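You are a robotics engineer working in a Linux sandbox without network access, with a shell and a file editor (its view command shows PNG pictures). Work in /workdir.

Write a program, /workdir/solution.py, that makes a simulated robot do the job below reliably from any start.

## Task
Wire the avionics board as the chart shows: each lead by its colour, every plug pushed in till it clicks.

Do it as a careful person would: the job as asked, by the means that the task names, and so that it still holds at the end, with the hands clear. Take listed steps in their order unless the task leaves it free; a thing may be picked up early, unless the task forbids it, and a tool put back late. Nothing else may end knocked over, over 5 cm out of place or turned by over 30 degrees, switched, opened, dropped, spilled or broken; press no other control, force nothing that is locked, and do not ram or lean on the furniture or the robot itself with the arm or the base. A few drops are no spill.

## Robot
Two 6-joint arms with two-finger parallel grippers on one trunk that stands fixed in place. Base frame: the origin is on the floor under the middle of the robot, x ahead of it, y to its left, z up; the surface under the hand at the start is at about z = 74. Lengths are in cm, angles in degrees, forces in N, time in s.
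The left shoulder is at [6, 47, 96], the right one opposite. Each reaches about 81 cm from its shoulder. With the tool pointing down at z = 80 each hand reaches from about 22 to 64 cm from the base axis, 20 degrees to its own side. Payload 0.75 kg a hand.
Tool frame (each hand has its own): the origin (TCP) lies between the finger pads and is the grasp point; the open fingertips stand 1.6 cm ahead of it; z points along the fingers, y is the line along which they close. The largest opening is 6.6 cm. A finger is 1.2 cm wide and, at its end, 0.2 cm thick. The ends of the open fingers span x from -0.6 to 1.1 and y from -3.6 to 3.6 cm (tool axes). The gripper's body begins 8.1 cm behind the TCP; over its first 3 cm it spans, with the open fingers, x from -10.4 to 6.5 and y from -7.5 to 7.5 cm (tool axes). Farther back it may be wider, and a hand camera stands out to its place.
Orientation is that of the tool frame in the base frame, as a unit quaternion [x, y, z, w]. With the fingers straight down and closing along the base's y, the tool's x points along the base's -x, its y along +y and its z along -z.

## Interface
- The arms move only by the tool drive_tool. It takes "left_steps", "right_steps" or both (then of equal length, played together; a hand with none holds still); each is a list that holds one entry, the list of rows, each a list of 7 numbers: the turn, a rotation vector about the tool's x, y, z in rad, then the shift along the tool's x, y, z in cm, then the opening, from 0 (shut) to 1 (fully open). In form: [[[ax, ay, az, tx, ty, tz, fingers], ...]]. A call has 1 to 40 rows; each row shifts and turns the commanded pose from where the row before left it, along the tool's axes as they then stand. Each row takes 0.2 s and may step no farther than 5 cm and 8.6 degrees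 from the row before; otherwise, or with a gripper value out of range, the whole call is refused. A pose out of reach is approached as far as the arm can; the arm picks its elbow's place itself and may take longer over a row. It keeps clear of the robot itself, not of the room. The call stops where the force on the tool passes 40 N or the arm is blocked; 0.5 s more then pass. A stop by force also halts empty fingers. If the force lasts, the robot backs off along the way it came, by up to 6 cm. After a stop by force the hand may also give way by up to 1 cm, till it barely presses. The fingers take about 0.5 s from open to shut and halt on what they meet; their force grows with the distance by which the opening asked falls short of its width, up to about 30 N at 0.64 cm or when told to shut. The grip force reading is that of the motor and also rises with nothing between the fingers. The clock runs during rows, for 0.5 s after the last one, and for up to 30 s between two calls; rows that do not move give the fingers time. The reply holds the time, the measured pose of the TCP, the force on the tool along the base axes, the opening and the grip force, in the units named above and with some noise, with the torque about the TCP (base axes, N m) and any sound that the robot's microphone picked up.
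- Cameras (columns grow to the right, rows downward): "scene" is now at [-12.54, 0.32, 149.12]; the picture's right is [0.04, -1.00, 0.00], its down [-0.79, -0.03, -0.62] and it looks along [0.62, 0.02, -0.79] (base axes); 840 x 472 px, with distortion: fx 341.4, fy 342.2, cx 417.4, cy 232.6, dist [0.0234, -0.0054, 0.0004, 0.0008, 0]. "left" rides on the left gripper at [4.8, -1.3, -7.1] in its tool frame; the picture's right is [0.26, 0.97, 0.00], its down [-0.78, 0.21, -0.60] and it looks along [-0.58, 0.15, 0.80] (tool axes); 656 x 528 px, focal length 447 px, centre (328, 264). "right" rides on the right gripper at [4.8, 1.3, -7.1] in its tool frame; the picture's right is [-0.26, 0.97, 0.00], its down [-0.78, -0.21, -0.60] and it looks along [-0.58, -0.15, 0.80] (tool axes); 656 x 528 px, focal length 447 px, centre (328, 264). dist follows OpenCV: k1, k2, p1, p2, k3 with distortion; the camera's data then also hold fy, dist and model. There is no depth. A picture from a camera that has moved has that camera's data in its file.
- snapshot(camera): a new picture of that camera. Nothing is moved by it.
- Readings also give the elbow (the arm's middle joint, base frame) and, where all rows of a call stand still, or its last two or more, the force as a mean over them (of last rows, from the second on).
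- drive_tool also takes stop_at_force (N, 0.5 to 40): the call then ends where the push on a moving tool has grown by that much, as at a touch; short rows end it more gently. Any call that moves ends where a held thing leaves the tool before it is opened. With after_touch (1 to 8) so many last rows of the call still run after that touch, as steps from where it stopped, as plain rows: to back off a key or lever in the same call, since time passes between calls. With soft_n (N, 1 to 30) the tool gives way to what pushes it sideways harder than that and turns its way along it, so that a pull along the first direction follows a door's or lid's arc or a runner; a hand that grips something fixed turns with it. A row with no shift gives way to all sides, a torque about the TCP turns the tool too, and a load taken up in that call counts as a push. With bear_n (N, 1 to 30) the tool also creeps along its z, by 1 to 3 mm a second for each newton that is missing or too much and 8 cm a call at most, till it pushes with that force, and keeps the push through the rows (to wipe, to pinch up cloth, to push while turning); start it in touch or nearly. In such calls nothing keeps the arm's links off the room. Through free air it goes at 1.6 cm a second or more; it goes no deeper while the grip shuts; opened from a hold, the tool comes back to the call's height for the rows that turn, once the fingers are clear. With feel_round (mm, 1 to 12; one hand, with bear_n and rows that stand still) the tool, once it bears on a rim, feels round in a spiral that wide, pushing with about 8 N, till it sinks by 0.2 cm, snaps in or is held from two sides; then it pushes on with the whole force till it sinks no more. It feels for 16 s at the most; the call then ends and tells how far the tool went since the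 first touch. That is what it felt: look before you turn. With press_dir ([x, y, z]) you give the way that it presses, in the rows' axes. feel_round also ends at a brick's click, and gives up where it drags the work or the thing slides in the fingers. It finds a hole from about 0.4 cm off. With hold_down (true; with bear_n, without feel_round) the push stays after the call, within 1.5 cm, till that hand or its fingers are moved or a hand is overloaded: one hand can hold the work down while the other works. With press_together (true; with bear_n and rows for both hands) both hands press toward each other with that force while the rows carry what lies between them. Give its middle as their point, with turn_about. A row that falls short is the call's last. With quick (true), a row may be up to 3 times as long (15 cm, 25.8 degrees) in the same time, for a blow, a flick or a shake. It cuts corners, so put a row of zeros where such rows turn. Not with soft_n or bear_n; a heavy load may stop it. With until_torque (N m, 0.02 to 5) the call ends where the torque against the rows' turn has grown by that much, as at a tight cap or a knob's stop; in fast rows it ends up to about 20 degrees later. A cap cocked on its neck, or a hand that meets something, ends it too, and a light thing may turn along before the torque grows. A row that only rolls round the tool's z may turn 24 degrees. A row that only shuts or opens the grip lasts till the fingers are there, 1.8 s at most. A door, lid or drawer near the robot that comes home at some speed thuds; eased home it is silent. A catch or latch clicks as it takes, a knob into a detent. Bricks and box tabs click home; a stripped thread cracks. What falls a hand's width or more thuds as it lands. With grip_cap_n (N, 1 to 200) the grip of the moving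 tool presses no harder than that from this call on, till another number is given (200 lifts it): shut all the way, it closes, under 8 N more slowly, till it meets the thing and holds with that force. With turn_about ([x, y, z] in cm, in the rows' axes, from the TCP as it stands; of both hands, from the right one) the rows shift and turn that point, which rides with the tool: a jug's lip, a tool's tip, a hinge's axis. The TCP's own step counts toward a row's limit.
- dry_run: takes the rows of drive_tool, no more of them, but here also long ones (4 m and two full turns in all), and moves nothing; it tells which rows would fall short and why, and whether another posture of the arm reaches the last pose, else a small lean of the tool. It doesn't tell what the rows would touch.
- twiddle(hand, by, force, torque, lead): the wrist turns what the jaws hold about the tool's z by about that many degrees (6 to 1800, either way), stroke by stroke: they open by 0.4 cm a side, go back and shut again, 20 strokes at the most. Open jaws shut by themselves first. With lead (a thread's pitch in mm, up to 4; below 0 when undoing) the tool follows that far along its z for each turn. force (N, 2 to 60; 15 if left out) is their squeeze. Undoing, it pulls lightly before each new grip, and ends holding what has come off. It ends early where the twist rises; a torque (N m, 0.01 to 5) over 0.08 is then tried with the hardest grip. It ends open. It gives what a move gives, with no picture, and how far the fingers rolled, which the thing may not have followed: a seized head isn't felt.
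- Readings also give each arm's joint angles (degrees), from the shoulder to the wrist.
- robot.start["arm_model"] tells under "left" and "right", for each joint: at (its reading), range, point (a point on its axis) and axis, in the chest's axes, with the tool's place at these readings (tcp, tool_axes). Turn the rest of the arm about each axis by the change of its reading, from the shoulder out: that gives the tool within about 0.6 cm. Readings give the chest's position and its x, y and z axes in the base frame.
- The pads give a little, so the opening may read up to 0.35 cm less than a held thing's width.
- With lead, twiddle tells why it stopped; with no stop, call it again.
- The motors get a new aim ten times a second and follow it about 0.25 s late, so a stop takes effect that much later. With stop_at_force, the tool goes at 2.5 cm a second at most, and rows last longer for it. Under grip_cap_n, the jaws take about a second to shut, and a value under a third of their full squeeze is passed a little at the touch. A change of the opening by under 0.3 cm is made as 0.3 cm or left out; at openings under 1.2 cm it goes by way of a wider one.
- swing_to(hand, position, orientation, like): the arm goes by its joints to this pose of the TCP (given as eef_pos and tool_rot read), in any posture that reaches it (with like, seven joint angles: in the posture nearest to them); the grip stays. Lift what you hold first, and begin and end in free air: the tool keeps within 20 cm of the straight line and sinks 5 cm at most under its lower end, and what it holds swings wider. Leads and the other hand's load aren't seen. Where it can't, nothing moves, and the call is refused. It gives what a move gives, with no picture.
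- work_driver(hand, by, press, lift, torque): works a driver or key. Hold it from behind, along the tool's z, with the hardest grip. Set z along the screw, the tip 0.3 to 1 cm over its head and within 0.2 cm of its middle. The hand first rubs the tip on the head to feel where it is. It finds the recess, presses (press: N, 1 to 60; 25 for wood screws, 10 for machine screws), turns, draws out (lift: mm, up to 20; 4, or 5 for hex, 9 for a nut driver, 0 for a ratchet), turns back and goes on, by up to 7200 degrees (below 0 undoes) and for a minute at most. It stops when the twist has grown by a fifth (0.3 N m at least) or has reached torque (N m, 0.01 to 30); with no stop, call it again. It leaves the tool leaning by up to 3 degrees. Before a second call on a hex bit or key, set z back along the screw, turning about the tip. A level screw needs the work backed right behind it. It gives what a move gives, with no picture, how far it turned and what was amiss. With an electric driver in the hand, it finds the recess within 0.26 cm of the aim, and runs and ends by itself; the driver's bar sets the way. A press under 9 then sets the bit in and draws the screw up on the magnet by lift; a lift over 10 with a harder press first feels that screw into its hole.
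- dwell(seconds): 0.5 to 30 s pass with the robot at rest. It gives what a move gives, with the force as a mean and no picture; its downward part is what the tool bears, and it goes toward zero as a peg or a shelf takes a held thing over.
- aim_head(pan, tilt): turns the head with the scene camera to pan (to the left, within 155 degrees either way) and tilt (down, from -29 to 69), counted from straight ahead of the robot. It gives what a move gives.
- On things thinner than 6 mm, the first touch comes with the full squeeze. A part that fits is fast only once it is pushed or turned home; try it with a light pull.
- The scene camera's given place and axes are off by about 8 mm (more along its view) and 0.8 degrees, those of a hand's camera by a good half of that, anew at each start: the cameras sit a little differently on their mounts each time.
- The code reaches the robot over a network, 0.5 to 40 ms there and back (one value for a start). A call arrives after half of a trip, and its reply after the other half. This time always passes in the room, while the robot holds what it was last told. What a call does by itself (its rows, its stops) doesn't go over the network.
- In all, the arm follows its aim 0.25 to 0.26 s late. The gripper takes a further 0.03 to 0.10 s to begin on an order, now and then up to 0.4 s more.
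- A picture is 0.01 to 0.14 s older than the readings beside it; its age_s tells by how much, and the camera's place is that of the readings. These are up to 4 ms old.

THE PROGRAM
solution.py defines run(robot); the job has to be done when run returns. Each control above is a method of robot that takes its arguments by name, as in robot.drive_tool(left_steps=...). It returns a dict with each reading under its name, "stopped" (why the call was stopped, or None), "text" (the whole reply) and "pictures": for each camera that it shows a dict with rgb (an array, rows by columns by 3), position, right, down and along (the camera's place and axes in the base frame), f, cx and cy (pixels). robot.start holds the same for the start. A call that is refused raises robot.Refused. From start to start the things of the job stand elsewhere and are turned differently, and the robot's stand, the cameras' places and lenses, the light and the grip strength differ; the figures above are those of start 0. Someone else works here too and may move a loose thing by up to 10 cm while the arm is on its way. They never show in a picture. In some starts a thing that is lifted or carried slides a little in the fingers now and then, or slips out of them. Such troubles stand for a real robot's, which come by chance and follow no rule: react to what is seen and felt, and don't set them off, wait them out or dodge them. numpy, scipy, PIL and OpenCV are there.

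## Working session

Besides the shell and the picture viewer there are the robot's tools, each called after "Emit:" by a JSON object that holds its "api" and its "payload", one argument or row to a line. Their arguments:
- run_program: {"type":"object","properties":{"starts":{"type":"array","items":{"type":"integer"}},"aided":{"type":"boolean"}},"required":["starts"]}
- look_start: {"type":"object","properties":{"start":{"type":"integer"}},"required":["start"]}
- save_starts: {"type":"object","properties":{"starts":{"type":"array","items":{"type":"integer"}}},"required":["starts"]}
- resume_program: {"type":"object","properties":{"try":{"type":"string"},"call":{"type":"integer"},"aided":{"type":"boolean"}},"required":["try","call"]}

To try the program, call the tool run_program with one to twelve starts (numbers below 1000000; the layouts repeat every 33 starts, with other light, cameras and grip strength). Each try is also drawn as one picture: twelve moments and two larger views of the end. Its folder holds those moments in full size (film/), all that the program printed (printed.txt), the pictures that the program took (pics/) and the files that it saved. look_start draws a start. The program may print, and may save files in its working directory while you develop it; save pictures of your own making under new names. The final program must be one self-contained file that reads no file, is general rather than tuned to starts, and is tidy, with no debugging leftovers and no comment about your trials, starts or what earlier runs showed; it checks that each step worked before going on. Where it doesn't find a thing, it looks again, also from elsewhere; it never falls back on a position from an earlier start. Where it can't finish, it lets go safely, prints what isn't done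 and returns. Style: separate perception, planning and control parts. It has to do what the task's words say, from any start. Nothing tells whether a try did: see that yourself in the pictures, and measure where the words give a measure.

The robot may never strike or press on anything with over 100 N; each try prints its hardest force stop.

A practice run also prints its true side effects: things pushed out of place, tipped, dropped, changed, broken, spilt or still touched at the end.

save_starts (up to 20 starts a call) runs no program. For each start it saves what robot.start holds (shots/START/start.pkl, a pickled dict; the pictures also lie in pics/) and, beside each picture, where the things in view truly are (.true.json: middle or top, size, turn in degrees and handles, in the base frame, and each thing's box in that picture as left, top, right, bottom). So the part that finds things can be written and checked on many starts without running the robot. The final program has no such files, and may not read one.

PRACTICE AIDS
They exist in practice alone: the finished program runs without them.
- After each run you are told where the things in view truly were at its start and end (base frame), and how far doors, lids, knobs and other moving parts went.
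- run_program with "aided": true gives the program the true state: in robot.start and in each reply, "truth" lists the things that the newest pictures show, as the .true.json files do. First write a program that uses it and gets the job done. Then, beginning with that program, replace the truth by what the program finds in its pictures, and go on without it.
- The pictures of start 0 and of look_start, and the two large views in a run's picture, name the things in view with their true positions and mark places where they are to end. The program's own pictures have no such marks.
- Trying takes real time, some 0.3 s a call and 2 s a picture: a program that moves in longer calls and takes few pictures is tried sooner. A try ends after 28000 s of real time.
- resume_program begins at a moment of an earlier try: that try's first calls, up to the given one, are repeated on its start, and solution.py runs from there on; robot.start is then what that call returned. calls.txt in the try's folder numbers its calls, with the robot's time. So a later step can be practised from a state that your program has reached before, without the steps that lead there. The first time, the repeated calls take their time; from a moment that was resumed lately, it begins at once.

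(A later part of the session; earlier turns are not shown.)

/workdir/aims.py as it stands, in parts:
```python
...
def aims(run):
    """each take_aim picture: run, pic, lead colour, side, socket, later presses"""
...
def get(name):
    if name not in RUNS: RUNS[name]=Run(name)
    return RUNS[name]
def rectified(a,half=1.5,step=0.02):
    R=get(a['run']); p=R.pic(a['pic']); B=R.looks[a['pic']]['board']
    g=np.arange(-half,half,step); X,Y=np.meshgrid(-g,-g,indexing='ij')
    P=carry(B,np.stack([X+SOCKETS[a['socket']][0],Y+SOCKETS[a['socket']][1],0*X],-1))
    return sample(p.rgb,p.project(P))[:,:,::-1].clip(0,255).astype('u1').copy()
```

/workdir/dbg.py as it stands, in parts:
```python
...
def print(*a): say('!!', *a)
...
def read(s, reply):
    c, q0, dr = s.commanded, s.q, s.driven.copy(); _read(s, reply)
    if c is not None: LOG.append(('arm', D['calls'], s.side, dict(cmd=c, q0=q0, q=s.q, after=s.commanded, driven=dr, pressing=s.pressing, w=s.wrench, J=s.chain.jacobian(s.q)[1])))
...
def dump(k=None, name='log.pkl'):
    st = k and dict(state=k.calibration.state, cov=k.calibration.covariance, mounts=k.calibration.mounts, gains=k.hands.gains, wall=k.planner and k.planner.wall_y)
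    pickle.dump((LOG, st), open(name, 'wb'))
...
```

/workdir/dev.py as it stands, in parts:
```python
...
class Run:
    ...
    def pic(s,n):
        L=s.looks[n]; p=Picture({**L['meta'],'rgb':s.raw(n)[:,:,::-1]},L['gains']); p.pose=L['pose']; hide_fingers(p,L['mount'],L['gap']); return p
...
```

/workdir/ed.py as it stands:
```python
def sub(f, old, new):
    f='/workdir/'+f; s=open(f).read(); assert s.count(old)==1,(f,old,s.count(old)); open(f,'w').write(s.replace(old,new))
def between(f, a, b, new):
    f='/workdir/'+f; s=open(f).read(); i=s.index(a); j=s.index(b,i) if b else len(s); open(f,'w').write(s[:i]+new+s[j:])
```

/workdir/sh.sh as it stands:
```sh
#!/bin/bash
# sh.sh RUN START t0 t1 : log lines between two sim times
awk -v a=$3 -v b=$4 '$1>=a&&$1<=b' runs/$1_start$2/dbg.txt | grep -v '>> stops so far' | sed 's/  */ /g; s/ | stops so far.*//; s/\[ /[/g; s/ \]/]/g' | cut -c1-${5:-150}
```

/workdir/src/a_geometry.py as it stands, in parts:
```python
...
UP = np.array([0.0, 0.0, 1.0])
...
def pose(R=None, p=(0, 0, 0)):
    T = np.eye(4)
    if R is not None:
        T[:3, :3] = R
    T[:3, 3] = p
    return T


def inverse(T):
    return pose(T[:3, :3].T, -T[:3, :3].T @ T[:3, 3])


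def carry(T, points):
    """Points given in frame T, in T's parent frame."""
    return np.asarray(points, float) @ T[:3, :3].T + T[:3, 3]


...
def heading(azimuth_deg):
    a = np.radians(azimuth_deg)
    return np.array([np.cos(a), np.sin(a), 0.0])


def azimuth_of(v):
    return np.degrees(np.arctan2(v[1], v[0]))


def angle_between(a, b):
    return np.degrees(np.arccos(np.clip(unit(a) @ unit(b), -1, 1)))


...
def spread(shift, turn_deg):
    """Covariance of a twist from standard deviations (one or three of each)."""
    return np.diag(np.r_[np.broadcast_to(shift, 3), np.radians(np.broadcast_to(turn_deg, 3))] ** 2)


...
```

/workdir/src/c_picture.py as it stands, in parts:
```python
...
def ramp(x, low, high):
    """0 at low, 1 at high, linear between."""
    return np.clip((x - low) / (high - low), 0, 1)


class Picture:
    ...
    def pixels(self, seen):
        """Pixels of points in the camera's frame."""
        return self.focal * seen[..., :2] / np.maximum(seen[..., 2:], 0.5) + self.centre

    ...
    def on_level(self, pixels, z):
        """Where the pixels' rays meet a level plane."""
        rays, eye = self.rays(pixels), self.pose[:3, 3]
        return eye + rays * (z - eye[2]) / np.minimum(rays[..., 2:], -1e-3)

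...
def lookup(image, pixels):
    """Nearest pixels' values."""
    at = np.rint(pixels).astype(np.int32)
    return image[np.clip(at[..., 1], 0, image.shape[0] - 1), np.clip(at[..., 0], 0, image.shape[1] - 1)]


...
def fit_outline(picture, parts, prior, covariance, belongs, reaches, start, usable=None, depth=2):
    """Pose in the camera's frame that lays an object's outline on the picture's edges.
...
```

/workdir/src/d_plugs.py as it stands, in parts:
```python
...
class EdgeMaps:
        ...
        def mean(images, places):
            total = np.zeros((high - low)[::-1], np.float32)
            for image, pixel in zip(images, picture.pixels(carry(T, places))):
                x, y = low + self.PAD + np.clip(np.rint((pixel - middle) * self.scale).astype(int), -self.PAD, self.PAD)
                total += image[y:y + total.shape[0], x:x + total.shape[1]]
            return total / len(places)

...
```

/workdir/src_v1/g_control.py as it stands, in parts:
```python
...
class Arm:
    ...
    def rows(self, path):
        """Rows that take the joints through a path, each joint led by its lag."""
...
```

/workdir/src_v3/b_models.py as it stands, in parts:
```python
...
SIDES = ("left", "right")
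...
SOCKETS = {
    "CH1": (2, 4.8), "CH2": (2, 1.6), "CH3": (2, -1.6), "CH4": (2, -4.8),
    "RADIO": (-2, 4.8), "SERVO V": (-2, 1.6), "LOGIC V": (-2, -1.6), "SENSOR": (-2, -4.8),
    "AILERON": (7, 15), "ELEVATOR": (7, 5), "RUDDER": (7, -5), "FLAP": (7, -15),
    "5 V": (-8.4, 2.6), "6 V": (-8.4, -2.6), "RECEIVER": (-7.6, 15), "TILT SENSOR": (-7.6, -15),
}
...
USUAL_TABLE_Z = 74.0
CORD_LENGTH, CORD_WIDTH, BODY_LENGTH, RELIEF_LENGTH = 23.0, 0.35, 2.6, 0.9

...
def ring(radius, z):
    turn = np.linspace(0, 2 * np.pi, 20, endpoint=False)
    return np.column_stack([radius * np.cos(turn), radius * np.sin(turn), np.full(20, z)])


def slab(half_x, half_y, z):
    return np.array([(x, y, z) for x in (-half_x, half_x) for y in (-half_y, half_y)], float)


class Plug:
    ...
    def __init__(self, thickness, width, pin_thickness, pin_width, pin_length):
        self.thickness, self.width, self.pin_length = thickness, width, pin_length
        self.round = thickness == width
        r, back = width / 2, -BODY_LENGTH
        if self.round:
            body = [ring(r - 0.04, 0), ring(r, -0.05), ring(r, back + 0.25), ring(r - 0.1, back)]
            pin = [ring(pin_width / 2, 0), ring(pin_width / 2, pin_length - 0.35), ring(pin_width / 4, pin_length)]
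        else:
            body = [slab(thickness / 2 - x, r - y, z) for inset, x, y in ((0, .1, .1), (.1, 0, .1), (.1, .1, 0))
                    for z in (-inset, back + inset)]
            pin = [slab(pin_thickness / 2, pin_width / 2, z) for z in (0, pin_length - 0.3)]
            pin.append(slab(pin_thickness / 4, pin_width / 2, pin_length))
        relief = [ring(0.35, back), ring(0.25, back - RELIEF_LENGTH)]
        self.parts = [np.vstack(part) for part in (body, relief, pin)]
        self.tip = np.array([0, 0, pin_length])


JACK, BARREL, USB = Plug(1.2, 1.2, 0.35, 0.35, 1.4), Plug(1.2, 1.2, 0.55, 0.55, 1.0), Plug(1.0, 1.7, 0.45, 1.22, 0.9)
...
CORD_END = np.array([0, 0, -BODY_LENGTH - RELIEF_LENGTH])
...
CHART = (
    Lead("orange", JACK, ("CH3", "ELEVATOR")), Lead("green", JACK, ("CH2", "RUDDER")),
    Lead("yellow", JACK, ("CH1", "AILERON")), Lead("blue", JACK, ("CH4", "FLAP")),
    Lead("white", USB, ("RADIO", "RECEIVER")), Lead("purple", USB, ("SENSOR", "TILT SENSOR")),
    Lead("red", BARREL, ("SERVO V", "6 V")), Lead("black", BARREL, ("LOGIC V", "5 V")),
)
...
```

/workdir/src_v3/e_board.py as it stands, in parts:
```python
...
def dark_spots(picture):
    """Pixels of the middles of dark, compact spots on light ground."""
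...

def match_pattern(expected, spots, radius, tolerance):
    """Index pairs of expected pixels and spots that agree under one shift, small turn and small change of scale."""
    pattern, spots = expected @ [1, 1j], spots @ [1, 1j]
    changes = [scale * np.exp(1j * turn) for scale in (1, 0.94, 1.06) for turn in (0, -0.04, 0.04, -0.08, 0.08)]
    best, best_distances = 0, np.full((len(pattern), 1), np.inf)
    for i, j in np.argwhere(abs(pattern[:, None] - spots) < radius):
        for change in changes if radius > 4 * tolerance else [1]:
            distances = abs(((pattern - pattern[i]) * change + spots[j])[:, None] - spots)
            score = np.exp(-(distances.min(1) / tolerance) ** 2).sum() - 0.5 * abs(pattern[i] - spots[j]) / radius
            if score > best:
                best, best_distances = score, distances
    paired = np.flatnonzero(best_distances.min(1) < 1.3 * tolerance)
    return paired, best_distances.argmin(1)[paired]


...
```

View /workdir/v/m.png

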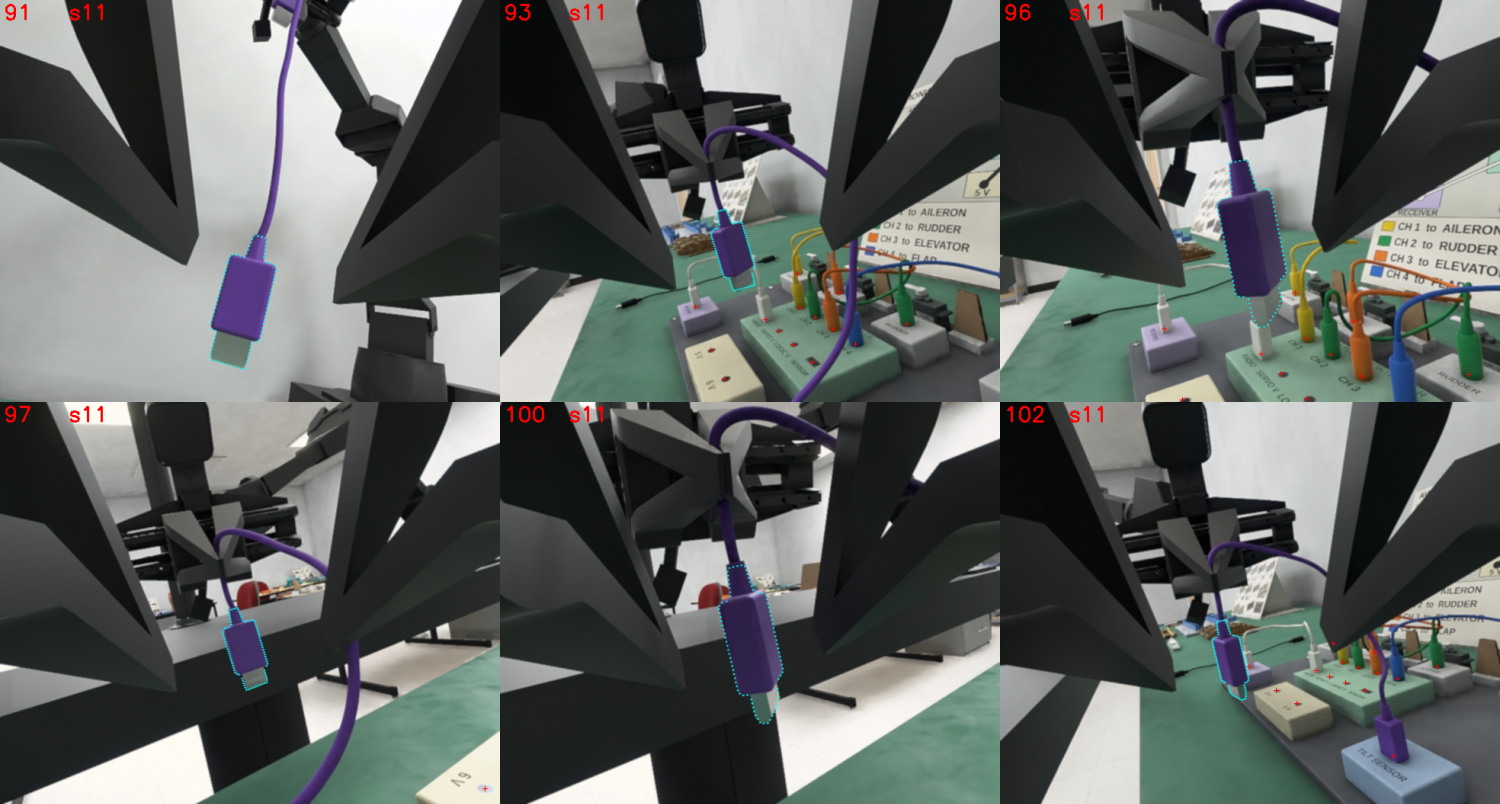

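```bash
cd /workdir && ./sh.sh 016 0 560 830 120 | grep -vE "sockets|press|settled|PLAN|RECOVER|hold " | cut -d' ' -f2,4- | head -42; echo; ./sh.sh 016 1 720 860 120 | grep -vE "sockets|press|settled|PLAN|RECOVER" | cut -d' ' -f2,4- | head -50;  echo; ./sh.sh 016 17 555 595 120 | grep -vE "sockets|press|settled|PLAN|RECOVER" | cut -d' ' -f2,4- | tail -12
```

```text
570 pic 83 mark 0.93 at [40.89 -19.06 80.17] moved [0.08 -0.02 0.01] tilt 1 roll 1
589 pic 84 mark 0.95 at [40.84 -18.94 80.24] moved [0.04 -0.02 0.] tilt 2 roll 0
602 >> heard: snap
608 TAKE_OVER purple left plug
619 pic 85 mark 0.94 at [32.69 -13.98 85.99] moved [-0.29 0.45 -0.24] tilt 6 roll 22
622 pic 86 mark 0.94 at [32.67 -14.01 85.88] moved [-0.31 0.41 -0.34] tilt 8 roll -13
626 pic 87 mark 0.79 at [32.98 -14.22 85.85] moved [0.31 -0.21 -0.03] tilt 8 roll -10
626 !! purple lead: the hanging plug is not where it can be taken
635 TAKE_OVER purple left plug
641 pic 88 mark 0.94 at [35.62 -18.24 87.46] moved [-0.36 0.8 -0.33] tilt 5 roll -18
643 pic 89 mark 0.95 at [35.62 -18.51 87.61] moved [-0.36 0.53 -0.19] tilt 7 roll 17
647 pic 90 mark 0.86 at [35.82 -18.7 87.79] moved [0.2 -0.2 0.19] tilt 5 roll -8
649 pic 91 mark 0.92 at [35.76 -18.65 87.91] moved [-0.06 0.06 0.12] tilt 5 roll -8
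653 closed right 3.0 grip [0.05 0. 0.86] slant 50 az 135 
653 !! purple lead: the right fingers closed to 1.81 cm
660 TAKE_OVER purple left plug
666 pic 92 mark 0.93 at [35.47 -18.33 87.81] moved [-0.27 0.69 -0.33] tilt 6 roll 18
668 pic 93 mark 0.93 at [35.27 -18.25 87.84] moved [-0.46 0.76 -0.29] tilt 5 roll -11
671 pic 94 mark 0.93 at [35.53 -18.63 88.04] moved [0.26 -0.38 0.2] tilt 6 roll -1
673 pic 95 mark 0.95 at [35.16 -18.43 88.05] moved [-0.38 0.2 0.] tilt 5 roll -39
673 !! purple lead: the hanging plug is not where it can be taken
683 UNPLUG purple TILT SENSOR plug
692 pic 96 mark 0.89 at [40.9 -18.98 78.45] moved [0.11 -0.02 -0.03] tilt 0 roll 1
696 closed right 1.6 grip [0.23 -0. 0.95] slant 50 az 0 
701 >> heard: pop
704 pic 97 mark 0.83 at [41.39 -18.6 86.16] moved [-0.03 -0. 0.06] tilt 3 roll 1
704 plan 12.1 right TILT SENSOR {'right': 'plug', 'left': 'cord'}
704 PLUG_IN purple right TILT SENSOR
708 pic 98 mark 0.89 at [40.87 -18.87 80.32] moved [0.1 -0.01 0.] tilt 1 roll 1
725 pic 99 mark 0.93 at [40.75 -18.94 80.14] moved [0.04 -0.02 -0.01] tilt 1 roll 0
744 pic 100 mark 0.93 at [40.72 -19.04 80.18] moved [-0.02 -0.01 0.02] tilt 1 roll 0
754 >> heard: snap
760 TAKE_OVER purple left plug
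771 pic 101 mark 0.94 at [32.86 -14.26 85.91] moved [-0.18 0.43 -0.26] tilt 7 roll -11
774 pic 102 mark 0.95 at [32.67 -14.24 85.79] moved [-0.37 0.44 -0.38] tilt 6 roll 21
778 pic 103 mark 0.91 at [32.9 -14.34 85.73] moved [0.23 -0.1 -0.06] tilt 4 roll -5
779 pic 104 mark 0.89 at [32.67 -14.07 85.66] moved [-0.23 0.26 -0.07] tilt 5 roll -35
779 !! purple lead: the hanging plug is not where it can be taken
788 TAKE_OVER purple left plug
795 pic 105 mark 0.93 at [32.86 -13.81 85.29] moved [-0.23 0.61 -0.45] tilt 4 roll -13
797 pic 106 mark 0.94 at [32.84 -13.83 85.31] moved [-0.25 0.59 -0.42] tilt 4 roll -14
800 pic 107 mark 0.90 at [32.78 -13.92 85.39] moved [-0.06 -0.09 0.07] tilt 5 roll -6

724 pic 96 mark 0.99 at [40.34 -34.41 74.31] moved [0.24 0.07 -0.14] tilt 89 roll -1
724 pic 97 mark 0.93 at [40.27 -34.49 74.25] moved [-0.07 -0.08 -0.06] tilt 89 roll -0
729 closed right 1.58 grip [-0.25 0. 1.34] slant 50 az -163 
731 pic 98 mark 0.97 at [40.34 -34.61 79.98] moved [-0.07 -0.04 0.08] tilt 89 roll 0
731 hold right True [-0.14 -0.02 1.32] slant 49 gap 1.58
731 plan 14.3 left SENSOR {'left': 'across', 'right': 'plug'}
731 PASS_FREE_END purple right across
745 pic 99 mark 0.98 at [44.28 -9.16 91.98] moved [0.26 -0.6 -0.12] tilt 3 roll 16
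746 pic 100 mark 0.98 at [44.27 -8.99 91.94] moved [0.25 -0.43 -0.16] tilt 3 roll 15
755 pic 101 mark 0.96 at [39.59 -9.47 92.25] moved [0.53 -0.83 -0.12] tilt 1 roll 2
757 pic 102 mark 0.97 at [39.45 -9.33 92.2] moved [0.39 -0.69 -0.17] tilt 1 roll 2
760 pic 103 mark 0.98 at [39.5 -9.18 92.46] moved [0.05 0.15 0.25] tilt 2 roll -1
761 pic 104 mark 0.92 at [39.53 -9.12 92.57] moved [0.03 0.06 0.11] tilt 2 roll -0
762 closed left 0.89 grip [0.1 -0.01 0.84] slant 49 az -107 across
762 pic 105 mark 0.94 at [39.8 -9.17 92.55] moved [0.02 0.07 0.] tilt 1 roll -0
762 hold left True [0.14 -0. 0.79] slant 50 gap 0.89
762 plan 39.2 right TILT SENSOR {'right': 'plug', 'left': 'cord'}
762 RELEASE_END purple left
770 plan 14.4 right TILT SENSOR {'right': 'plug', 'left': 'cord'}
770 PASS_FREE_END purple right cord
773 pic 106 mark 0.82 at [39.63 -12.37 91.9] moved [0.13 -3.29 -0.] tilt 7 roll -54
782 pic 107 mark 0.98 at [39.81 -9.85 91.47] moved [0.31 -0.76 -0.44] tilt 3 roll 3
784 pic 108 mark 0.98 at [39.83 -9.9 91.4] moved [0.33 -0.82 -0.51] tilt 3 roll 2
788 pic 109 mark 0.99 at [39.89 -9.61 91.69] moved [0.06 0.3 0.29] tilt 4 roll -5
792 closed left 0.07 grip [0.43 0.04 0.99] slant 75 az -94 
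792 plan 14.4 right TILT SENSOR {'right': 'plug', 'left': 'cord'}
792 PLUG_IN purple right TILT SENSOR
799 !! purple lead: the lead has slipped from the right hand
804 plan 13.7 right TILT SENSOR {'right': 'plug', 'left': 'cord'}
804 PASS_FREE_END purple left plug
812 pic 110 mark 0.91 at [39.02 5.56 93.3] moved [0.04 -0.1 1.06] tilt 43 roll -68
820 pic 111 mark 0.84 at [39.13 5.36 93.49] moved [0.16 -0.29 1.25] tilt 38 roll -63
832 pic 112 mark 0.94 at [39.39 5.2 93.69] moved [0.26 -0.15 0.2] tilt 40 roll -4
833 pic 113 NO purple expected [39.39 5.2 93.69]
837 pic 114 mark 0.81 at [41.39 7.17 94.32] moved [2. 1.97 0.62] tilt 40 roll 35
841 pic 115 mark 0.94 at [41.34 7.19 94.35] moved [1.95 1.99 0.65] tilt 41 roll -9
841 !! purple lead: the hanging plug is not where it can be taken
848 plan 14.9 right TILT SENSOR {'right': 'across', 'left': 'cord'}
848 PASS_FREE_END purple left across
854 pic 116 mark 0.86 at [38.66 6.3 92.8] moved [-0.44 1.11 0.79] tilt 39 roll -16

556 pic 88 mark 0.86 at [39.21 -9.53 92.29] moved [-0.16 0.09 -0.07] tilt 3 roll -0
556 hold left True [0.46 -0. 0.77] slant 50 gap 0.9
556 plan 35.8 left SENSOR {'left': 'across', 'right': 'plug'}
556 RELEASE_END purple left
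563 plan 10.8 left SENSOR {'left': 'across', 'right': 'plug'}
563 PASS_FREE_END purple right across
568 pic 89 mark 0.79 at [40.48 -4.43 92.94] moved [1.92 -2.53 0.97] tilt 9 roll 13
575 pic 90 mark 0.91 at [39.72 -3.17 92.1] moved [1.16 -1.27 0.13] tilt 5 roll 16
577 pic 91 mark 0.83 at [39.54 -2.97 92.55] moved [0.98 -1.07 0.58] tilt 1 roll 9
587 pic 92 mark 0.80 at [40.05 -3.56 91.82] moved [0.51 -0.58 -0.73] tilt 3 roll 6
591 pic 93 mark 0.82 at [40.05 -3.43 91.77] moved [0.51 -0.45 -0.79] tilt 3 roll 6
591 !! purple lead: the hanging plug is not where it can be taken
```

```bash
cd /workdir && cat > t36.py <<'EOF'
exec(open('aims.py').read())
A=aims('016'); rows=[]
for a in A:
    R=get(a['run']); lk=R.looks[a['pic']]; f=[x for x in R.finds if x[0]==a['pic']]
    if not f or f[0][3] is None or a['n']!=1: continue
    plug=[l for l in CHART if l.colour==a['colour']][0].plug
    c=carry(f[0][3][0],(plug.tip+CORD_END)/2)
    ts=[t for t in lk['truth'] or [] if t['name']==a['colour']+' plug' and np.linalg.norm(np.array(t['centre'])-c)<1.5]
    if not ts: continue
    B=lk['board']; est=carry(B,[*SOCKETS[a['socket']],0])
    true0=np.array([min((38.3,43.3,48.3),key=lambda v:abs(v-B[0,3])),min((-4,-9,-14),key=lambda v:abs(v-B[1,3])),77.2])
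    tr=true0+[*SOCKETS[a['socket']],0]
    l=[l for l in open('runs/'+a['run']+'/dbg.txt') if ' pic %d '%a['pic'] in l and 'sockets' in l][0]
    shift=np.array(re.search(r'shift \[(.*?)\]',l).group(1).split(),float)
    err=(c-est-shift)-(np.array(ts[0]['centre'])-tr)
    az=azimuth_of(lk['tool'][:3,2]); e=np.array([err@heading(az),err@heading(az+90),err[2]])
    kind='jack' if plug is JACK else 'barrel' if plug is BARREL else 'across' if lk['gap']<1.2 else 'wide180' if abs(az)>150 else 'wide'
    rows.append((kind,a['side'],a['run'],e,shift,angle_between(f[0][3][0][:3,2],-UP),ts[0]['tilt']))
for kind in ('jack','barrel','wide','across','wide180'):
    for side in SIDES:
        E=np.array([r[3] for r in rows if r[:2]==(kind,side)])
        if len(E): print(kind,side,len(E),'mean',E.mean(0),'sd',E.std(0),'tilt est/true',np.mean([r[5:] for r in rows if r[:2]==(kind,side)],0))
for run in sorted({r[2] for r in rows}):
    print(run,*[np.mean([r[3] for r in rows if r[2]==run and r[1]==s and r[0]=='jack'],0) for s in SIDES])
EOF
python t36.py
```

```text
jack left 46 mean [ 0.03 -0.   -0.  ] sd [0.05 0.03 0.05] tilt est/true [1.07 1.41]
jack right 48 mean [ 0.04 -0.02 -0.01] sd [0.04 0.04 0.05] tilt est/true [1.01 1.44]
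barrel left 1 mean [ 0.02  0.02 -0.08] sd [0. 0. 0.] tilt est/true [0.59 3.  ]
wide left 12 mean [0.08 0.08 0.08] sd [0.11 0.14 0.19] tilt est/true [1.09 1.25]
wide right 16 mean [ 0.1  -0.06 -0.  ] sd [0.08 0.03 0.05] tilt est/true [1.56 2.62]
across right 13 mean [0.15 0.01 0.05] sd [0.07 0.02 0.06] tilt est/true [0.5  1.46]
wide180 left 30 mean [-0.01 -0.4   0.07] sd [0.11 0.12 0.06] tilt est/true [0.9 1.3]
016_start0 [ 0.02 -0.03 -0.01] [ 0.08 -0.04 -0.02]
016_start1 [0.01 0.02 0.01] [ 0.04 -0.01 -0.01]
016_start10 [0.09 0.04 0.04] [0.01 0.01 0.02]
016_start11 [ 0.05 -0.01 -0.05] [ 0.01 -0.03  0.  ]
016_start17 [0.04 0.   0.03] [ 0.04 -0.04 -0.  ]
016_start18 [ 0.    0.03 -0.01] [ 0.05  0.   -0.  ]
016_start2 [ 0.01 -0.   -0.03] [ 0.05 -0.02 -0.03]
016_start23 [ 0.03 -0.05 -0.02] [ 0.02 -0.03 -0.02]
016_start4 [ 0.04 -0.   -0.02] [ 0.02 -0.03 -0.03]
016_start6 [0.03 0.02 0.01] [ 0.05 -0.03 -0.05]
016_start8 [ 0.04 -0.   -0.01] [ 0.05 -0.02  0.01]
016_start9 [ 0.01 -0.01  0.07] [ 0.02 -0.01  0.02]
```

```bash
cd /workdir && cat > e1.py <<'EOF'
from ed import *
sub('src/b_models.py', """            pin = [ring(pin_width / 2, 0), ring(pin_width / 2, pin_length - 0.35), ring(pin_width / 4, pin_length)]
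""", """            pin = [ring(pin_width / 2, 0), ring(pin_width / 2, pin_length - 0.35), ring(pin_width / 4, pin_length)]
            self.mouth = ring(pin_width / 2 + PLAY, 0)
""")
sub('src/b_models.py', """            pin.append(slab(pin_thickness / 4, pin_width / 2, pin_length))
""", """            pin.append(slab(pin_thickness / 4, pin_width / 2, pin_length))
            self.mouth = slab(pin_thickness / 2 + PLAY, pin_width / 2 + PLAY, 0)
""")
sub('src/b_models.py', "CORD_LENGTH, CORD_WIDTH, BODY_LENGTH, RELIEF_LENGTH = 23.0, 0.35, 2.6, 0.9", "CORD_LENGTH, CORD_WIDTH, BODY_LENGTH, RELIEF_LENGTH, PLAY = 23.0, 0.35, 2.6, 0.9, 0.06")
sub('src/e_board.py', "def match_pattern(", '''def find_mouth(picture, plug, expected):
    """The pixel of a socket's middle in a picture from near by, or None. The mouth is glossy, so only its outline counts."""
    def belongs(inner, outer, _):
        unlike_inner, unlike_outer = (np.linalg.norm(colours - top, axis=-1) / np.linalg.norm(top) for colours in (inner, outer))
        return ramp(unlike_outer, 0.3, 0.15) * ramp(unlike_inner - unlike_outer, 0, 0.08)

    prior, best = inverse(picture.pose) @ expected, (0.62, None)
    grid = np.array([(x, y, 0) for x in np.linspace(-0.75, 0.75, 7) for y in np.linspace(-0.75, 0.75, 7)])
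    top = np.median(lookup(picture.rgb, picture.pixels(carry(prior, 1.5 * grid))), 0)
    for shift in sorted(grid, key=np.linalg.norm):
        T, _, support = fit_outline(picture, [plug.mouth], prior, spread((0.5, 0.5, 0.03), (0.1, 0.1, 0.7)), belongs, (8, 5, 3),
                                    prior @ pose(None, shift), depth=4)
        best = max(best, (support[0] - 0.2 * np.linalg.norm((T - prior)[:3, 3]), picture.pixels(T[:3, 3])), key=first)
        if best[0] > 0.85:
            break
    return best[1]


def match_pattern(''')
EOF
python e1.py; cat > t37.py <<'EOF'
exec(open('aims.py').read())
A=aims('016'); ims=[]; t0=time.time(); res=[]
for a in A:
    R=get(a['run']); p=R.pic(a['pic']); B=R.looks[a['pic']]['board']; plug=[l for l in CHART if l.colour==a['colour']][0].plug
    E=B@pose(None,[*SOCKETS[a['socket']],0]); px=find_mouth(p,plug,E)
    a['off']=None if px is None else carry(inverse(E),p.on_level(px,B[2,3]))
    sp=p.on_level(dark_spots(p),B[2,3]); d=carry(inverse(E),sp); a['old']=d[np.argmin(np.linalg.norm(d,axis=1))] if len(d) and np.linalg.norm(d,axis=1).min()<.9 else None
    odd=a['off'] is None or a['old'] is None or np.linalg.norm(a['off']-a['old'])>.06
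    if odd:
        im=rectified(a,1.3,0.02)
        if px is not None: cv2.polylines(im,[np.int32(cv2.convexHull(np.float32((65-(plug.mouth+a['off'])[:,1::-1]/.02)*8)))],True,(0,255,255),1,cv2.LINE_AA,3)
        if a['old'] is not None: cv2.drawMarker(im,tuple(int(v) for v in 65-a['old'][1::-1]/.02),(0,0,255),cv2.MARKER_CROSS,7)
        cv2.putText(im,'%s.%d'%(a['run'][9:],a['pic']),(2,12),0,.42,(0,0,255)); ims.append((abs(azimuth_of(R.looks[a['pic']]['tool'][:3,2]))>150 and px is not None,im))
print(len(A),len(ims),(time.time()-t0)/len(A),'none',sum(a['off'] is None for a in A),'old none',sum(a['old'] is None for a in A))
D=np.array([a['off']-a['old'] for a in A if a['off'] is not None and a['old'] is not None]); print(np.median(abs(D),0))
pickle.dump(A,open('aims.pkl','wb'))
grid([im for k,im in ims if not k][:60]+[im for k,im in ims if k][::4],12)
EOF
python t37.py
```

```text
350 176 0.34671296869005475 none 84 old none 108
[0.01 0.01 0.  ]
```

View /workdir/v/m.png

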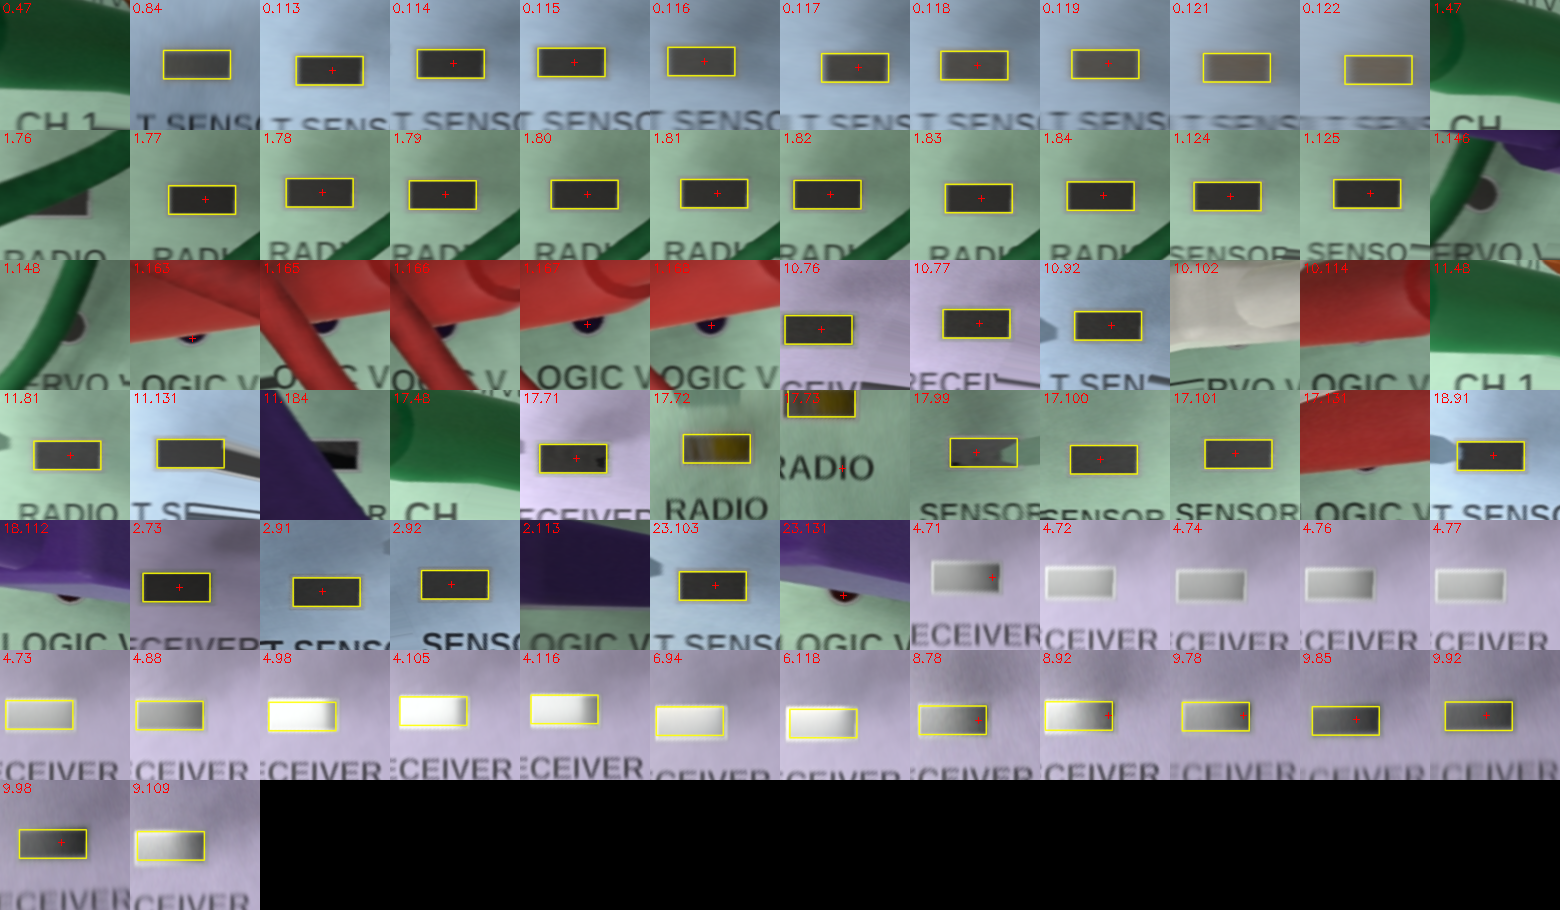

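```bash
cd /workdir && cat > e1.py <<'EOF'
from ed import *
sub('src/e_board.py', """    def belongs(inner, outer, _):
        unlike_inner, unlike_outer = (np.linalg.norm(colours - top, axis=-1) / np.linalg.norm(top) for colours in (inner, outer))
        return ramp(unlike_outer, 0.3, 0.15) * ramp(unlike_inner - unlike_outer, 0, 0.08)
""", """    def unlike_top(colours):
        light = colours.sum(-1, keepdims=True) + 10
        return 6 * np.linalg.norm(colours / light - top / (top.sum() + 10), axis=-1) + 0.6 * abs(np.log(light[..., 0] / top.sum()))

    def belongs(inner, outer, _):
        return ramp(unlike_top(outer), 0.4, 0.22) * ramp(unlike_top(inner) - unlike_top(outer), 0, 0.12)
""")
sub('src/b_models.py', "23.0, 0.35, 2.6, 0.9, 0.06", "23.0, 0.35, 2.6, 0.9, 0.075")
EOF
python e1.py; sed -i 's/odd=.*/odd=a["off"] is None or a["old"] is None/' t37.py; python t37.py;  ./sh.sh 016 1 225 275 170 | grep -vE "PLAN" | cut -d' ' -f2,4- 
```

```text
350 113 0.3865611791610718 none 28 old none 108
[0.01 0.01 0.  ]
226 pic 42 mark 0.95 at [44.66 5.79 92.04] moved [0.8 0.53 -0.15] tilt 2 err [-0.23 0.49 -0.01] 4
228 pic 43 mark 0.98 at [44.55 5.81 91.94] moved [0.69 0.56 -0.25] tilt 2 err [-0.35 0.52 -0.11] 4
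230 pic 44 mark 0.97 at [44.59 5.7 91.92] moved [0.04 -0.11 -0.01] tilt 2 err [-0.2 0.5 -0.03] 4
232 pic 45 mark 0.98 at [44.51 5.51 91.9] moved [-0.08 -0.19 -0.02] tilt 4 err [-0.29 0.33 0.05] 3
236 closed right 1.03 grip [0.17 0. 0.84] slant 50 az 96 
236 pic 46 mark 0.99 at [44.37 5.44 91.93] moved [0.02 -0.07 -0.06] tilt 4 err [-0.33 0.26 -0.01] 3
236 hold right True [0.26 -0.01 0.81] slant 49 gap 1.03
236 plan 2.1 right CH1 {'right': 'plug', 'left': 'plug'}
236 PLUG_IN yellow right CH1
242 pic 47 NO yellow expected [50.22 1.1 80.97]
242 hold right False [0.26 -0.01 0.81] slant 49 gap 1.03
242 pic 47 right sockets 0 shift [0. 0. 0.]
242 pic 47 right sockets 0 shift [0. 0. 0.]
244 pic 48 mark 0.94 at [49.88 1.15 84.37] moved [0. 0. -0.01] tilt 0 err [-0.22 0.35 0.02] 1
244 hold right True [0.27 -0. 0.82] slant 49 gap 1.03
246 settled 1 [-0.03 0.01 0.03] az 90 q [36. 56. 61. 57. 47. -90.]
247 press [-0. -0. -6.] tip [-0.05 0.15 -0.28] F [-1. 1. 6.] gap 1.03
248 press [-0. -0. -6.] tip [-0.05 0.14 -0.38] F [-1. 0. 8.] gap 1.03
250 press [0. 0. -10.] tip [-0.03 0.13 -0.77] F [0. 1. 10.] gap 1.03
251 >> heard: snap
251 press [0. 0. -15.] tip [-0.06 0.08 -1.34] F [3. 2. 13.] gap 1.03
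256 >> heard: pop | stopped in row 4 (right hand): the force on the tool passed its limit at 40 N (the readings are from after the stop); the commanded pose is now 
256 !! yellow lead: a move was stopped: stopped in row 4 (right hand): the force on the tool passed its limit at 40 N (the readings are from after the stop); the co
256 RECOVER yellow
261 PLUG_IN yellow left AILERON
264 pic 49 mark 0.92 at [54.87 10.88 80.82] moved [0.02 0.01 -0.02] tilt 2 err [-0.24 0.37 -0.03] 2
264 hold left True [-0.09 0. 1.1] slant 50 gap 1.03
264 pic 49 left sockets 1 shift [-0.06 0.05 -0.05]
268 settled 4 [-0.02 -0.01 -0.06] az 10 q [50. 49. 77. -67. 45. 107.]
269 press [-0. -0. -6.] tip [0.02 -0.08 -0.06] F [-4. 4. 10.] gap 1.03
270 press [-0. -0. -6.] tip [-0.02 0.01 -0.34] F [2. -3. 4.] gap 1.03
271 press [-0. -0. -6.] tip [0.02 0.01 -0.72] F [-2. 4. 6.] gap 1.03
272 press [0. 0. -10.] tip [0.04 -0.01 -0.92] F [-5. 4. 13.] gap 1.03
274 >> heard: snap
274 press [-2. 2. -15.] tip [0.02 -0.01 -1.38] F [-2. 3. 17.] gap 1.03
```

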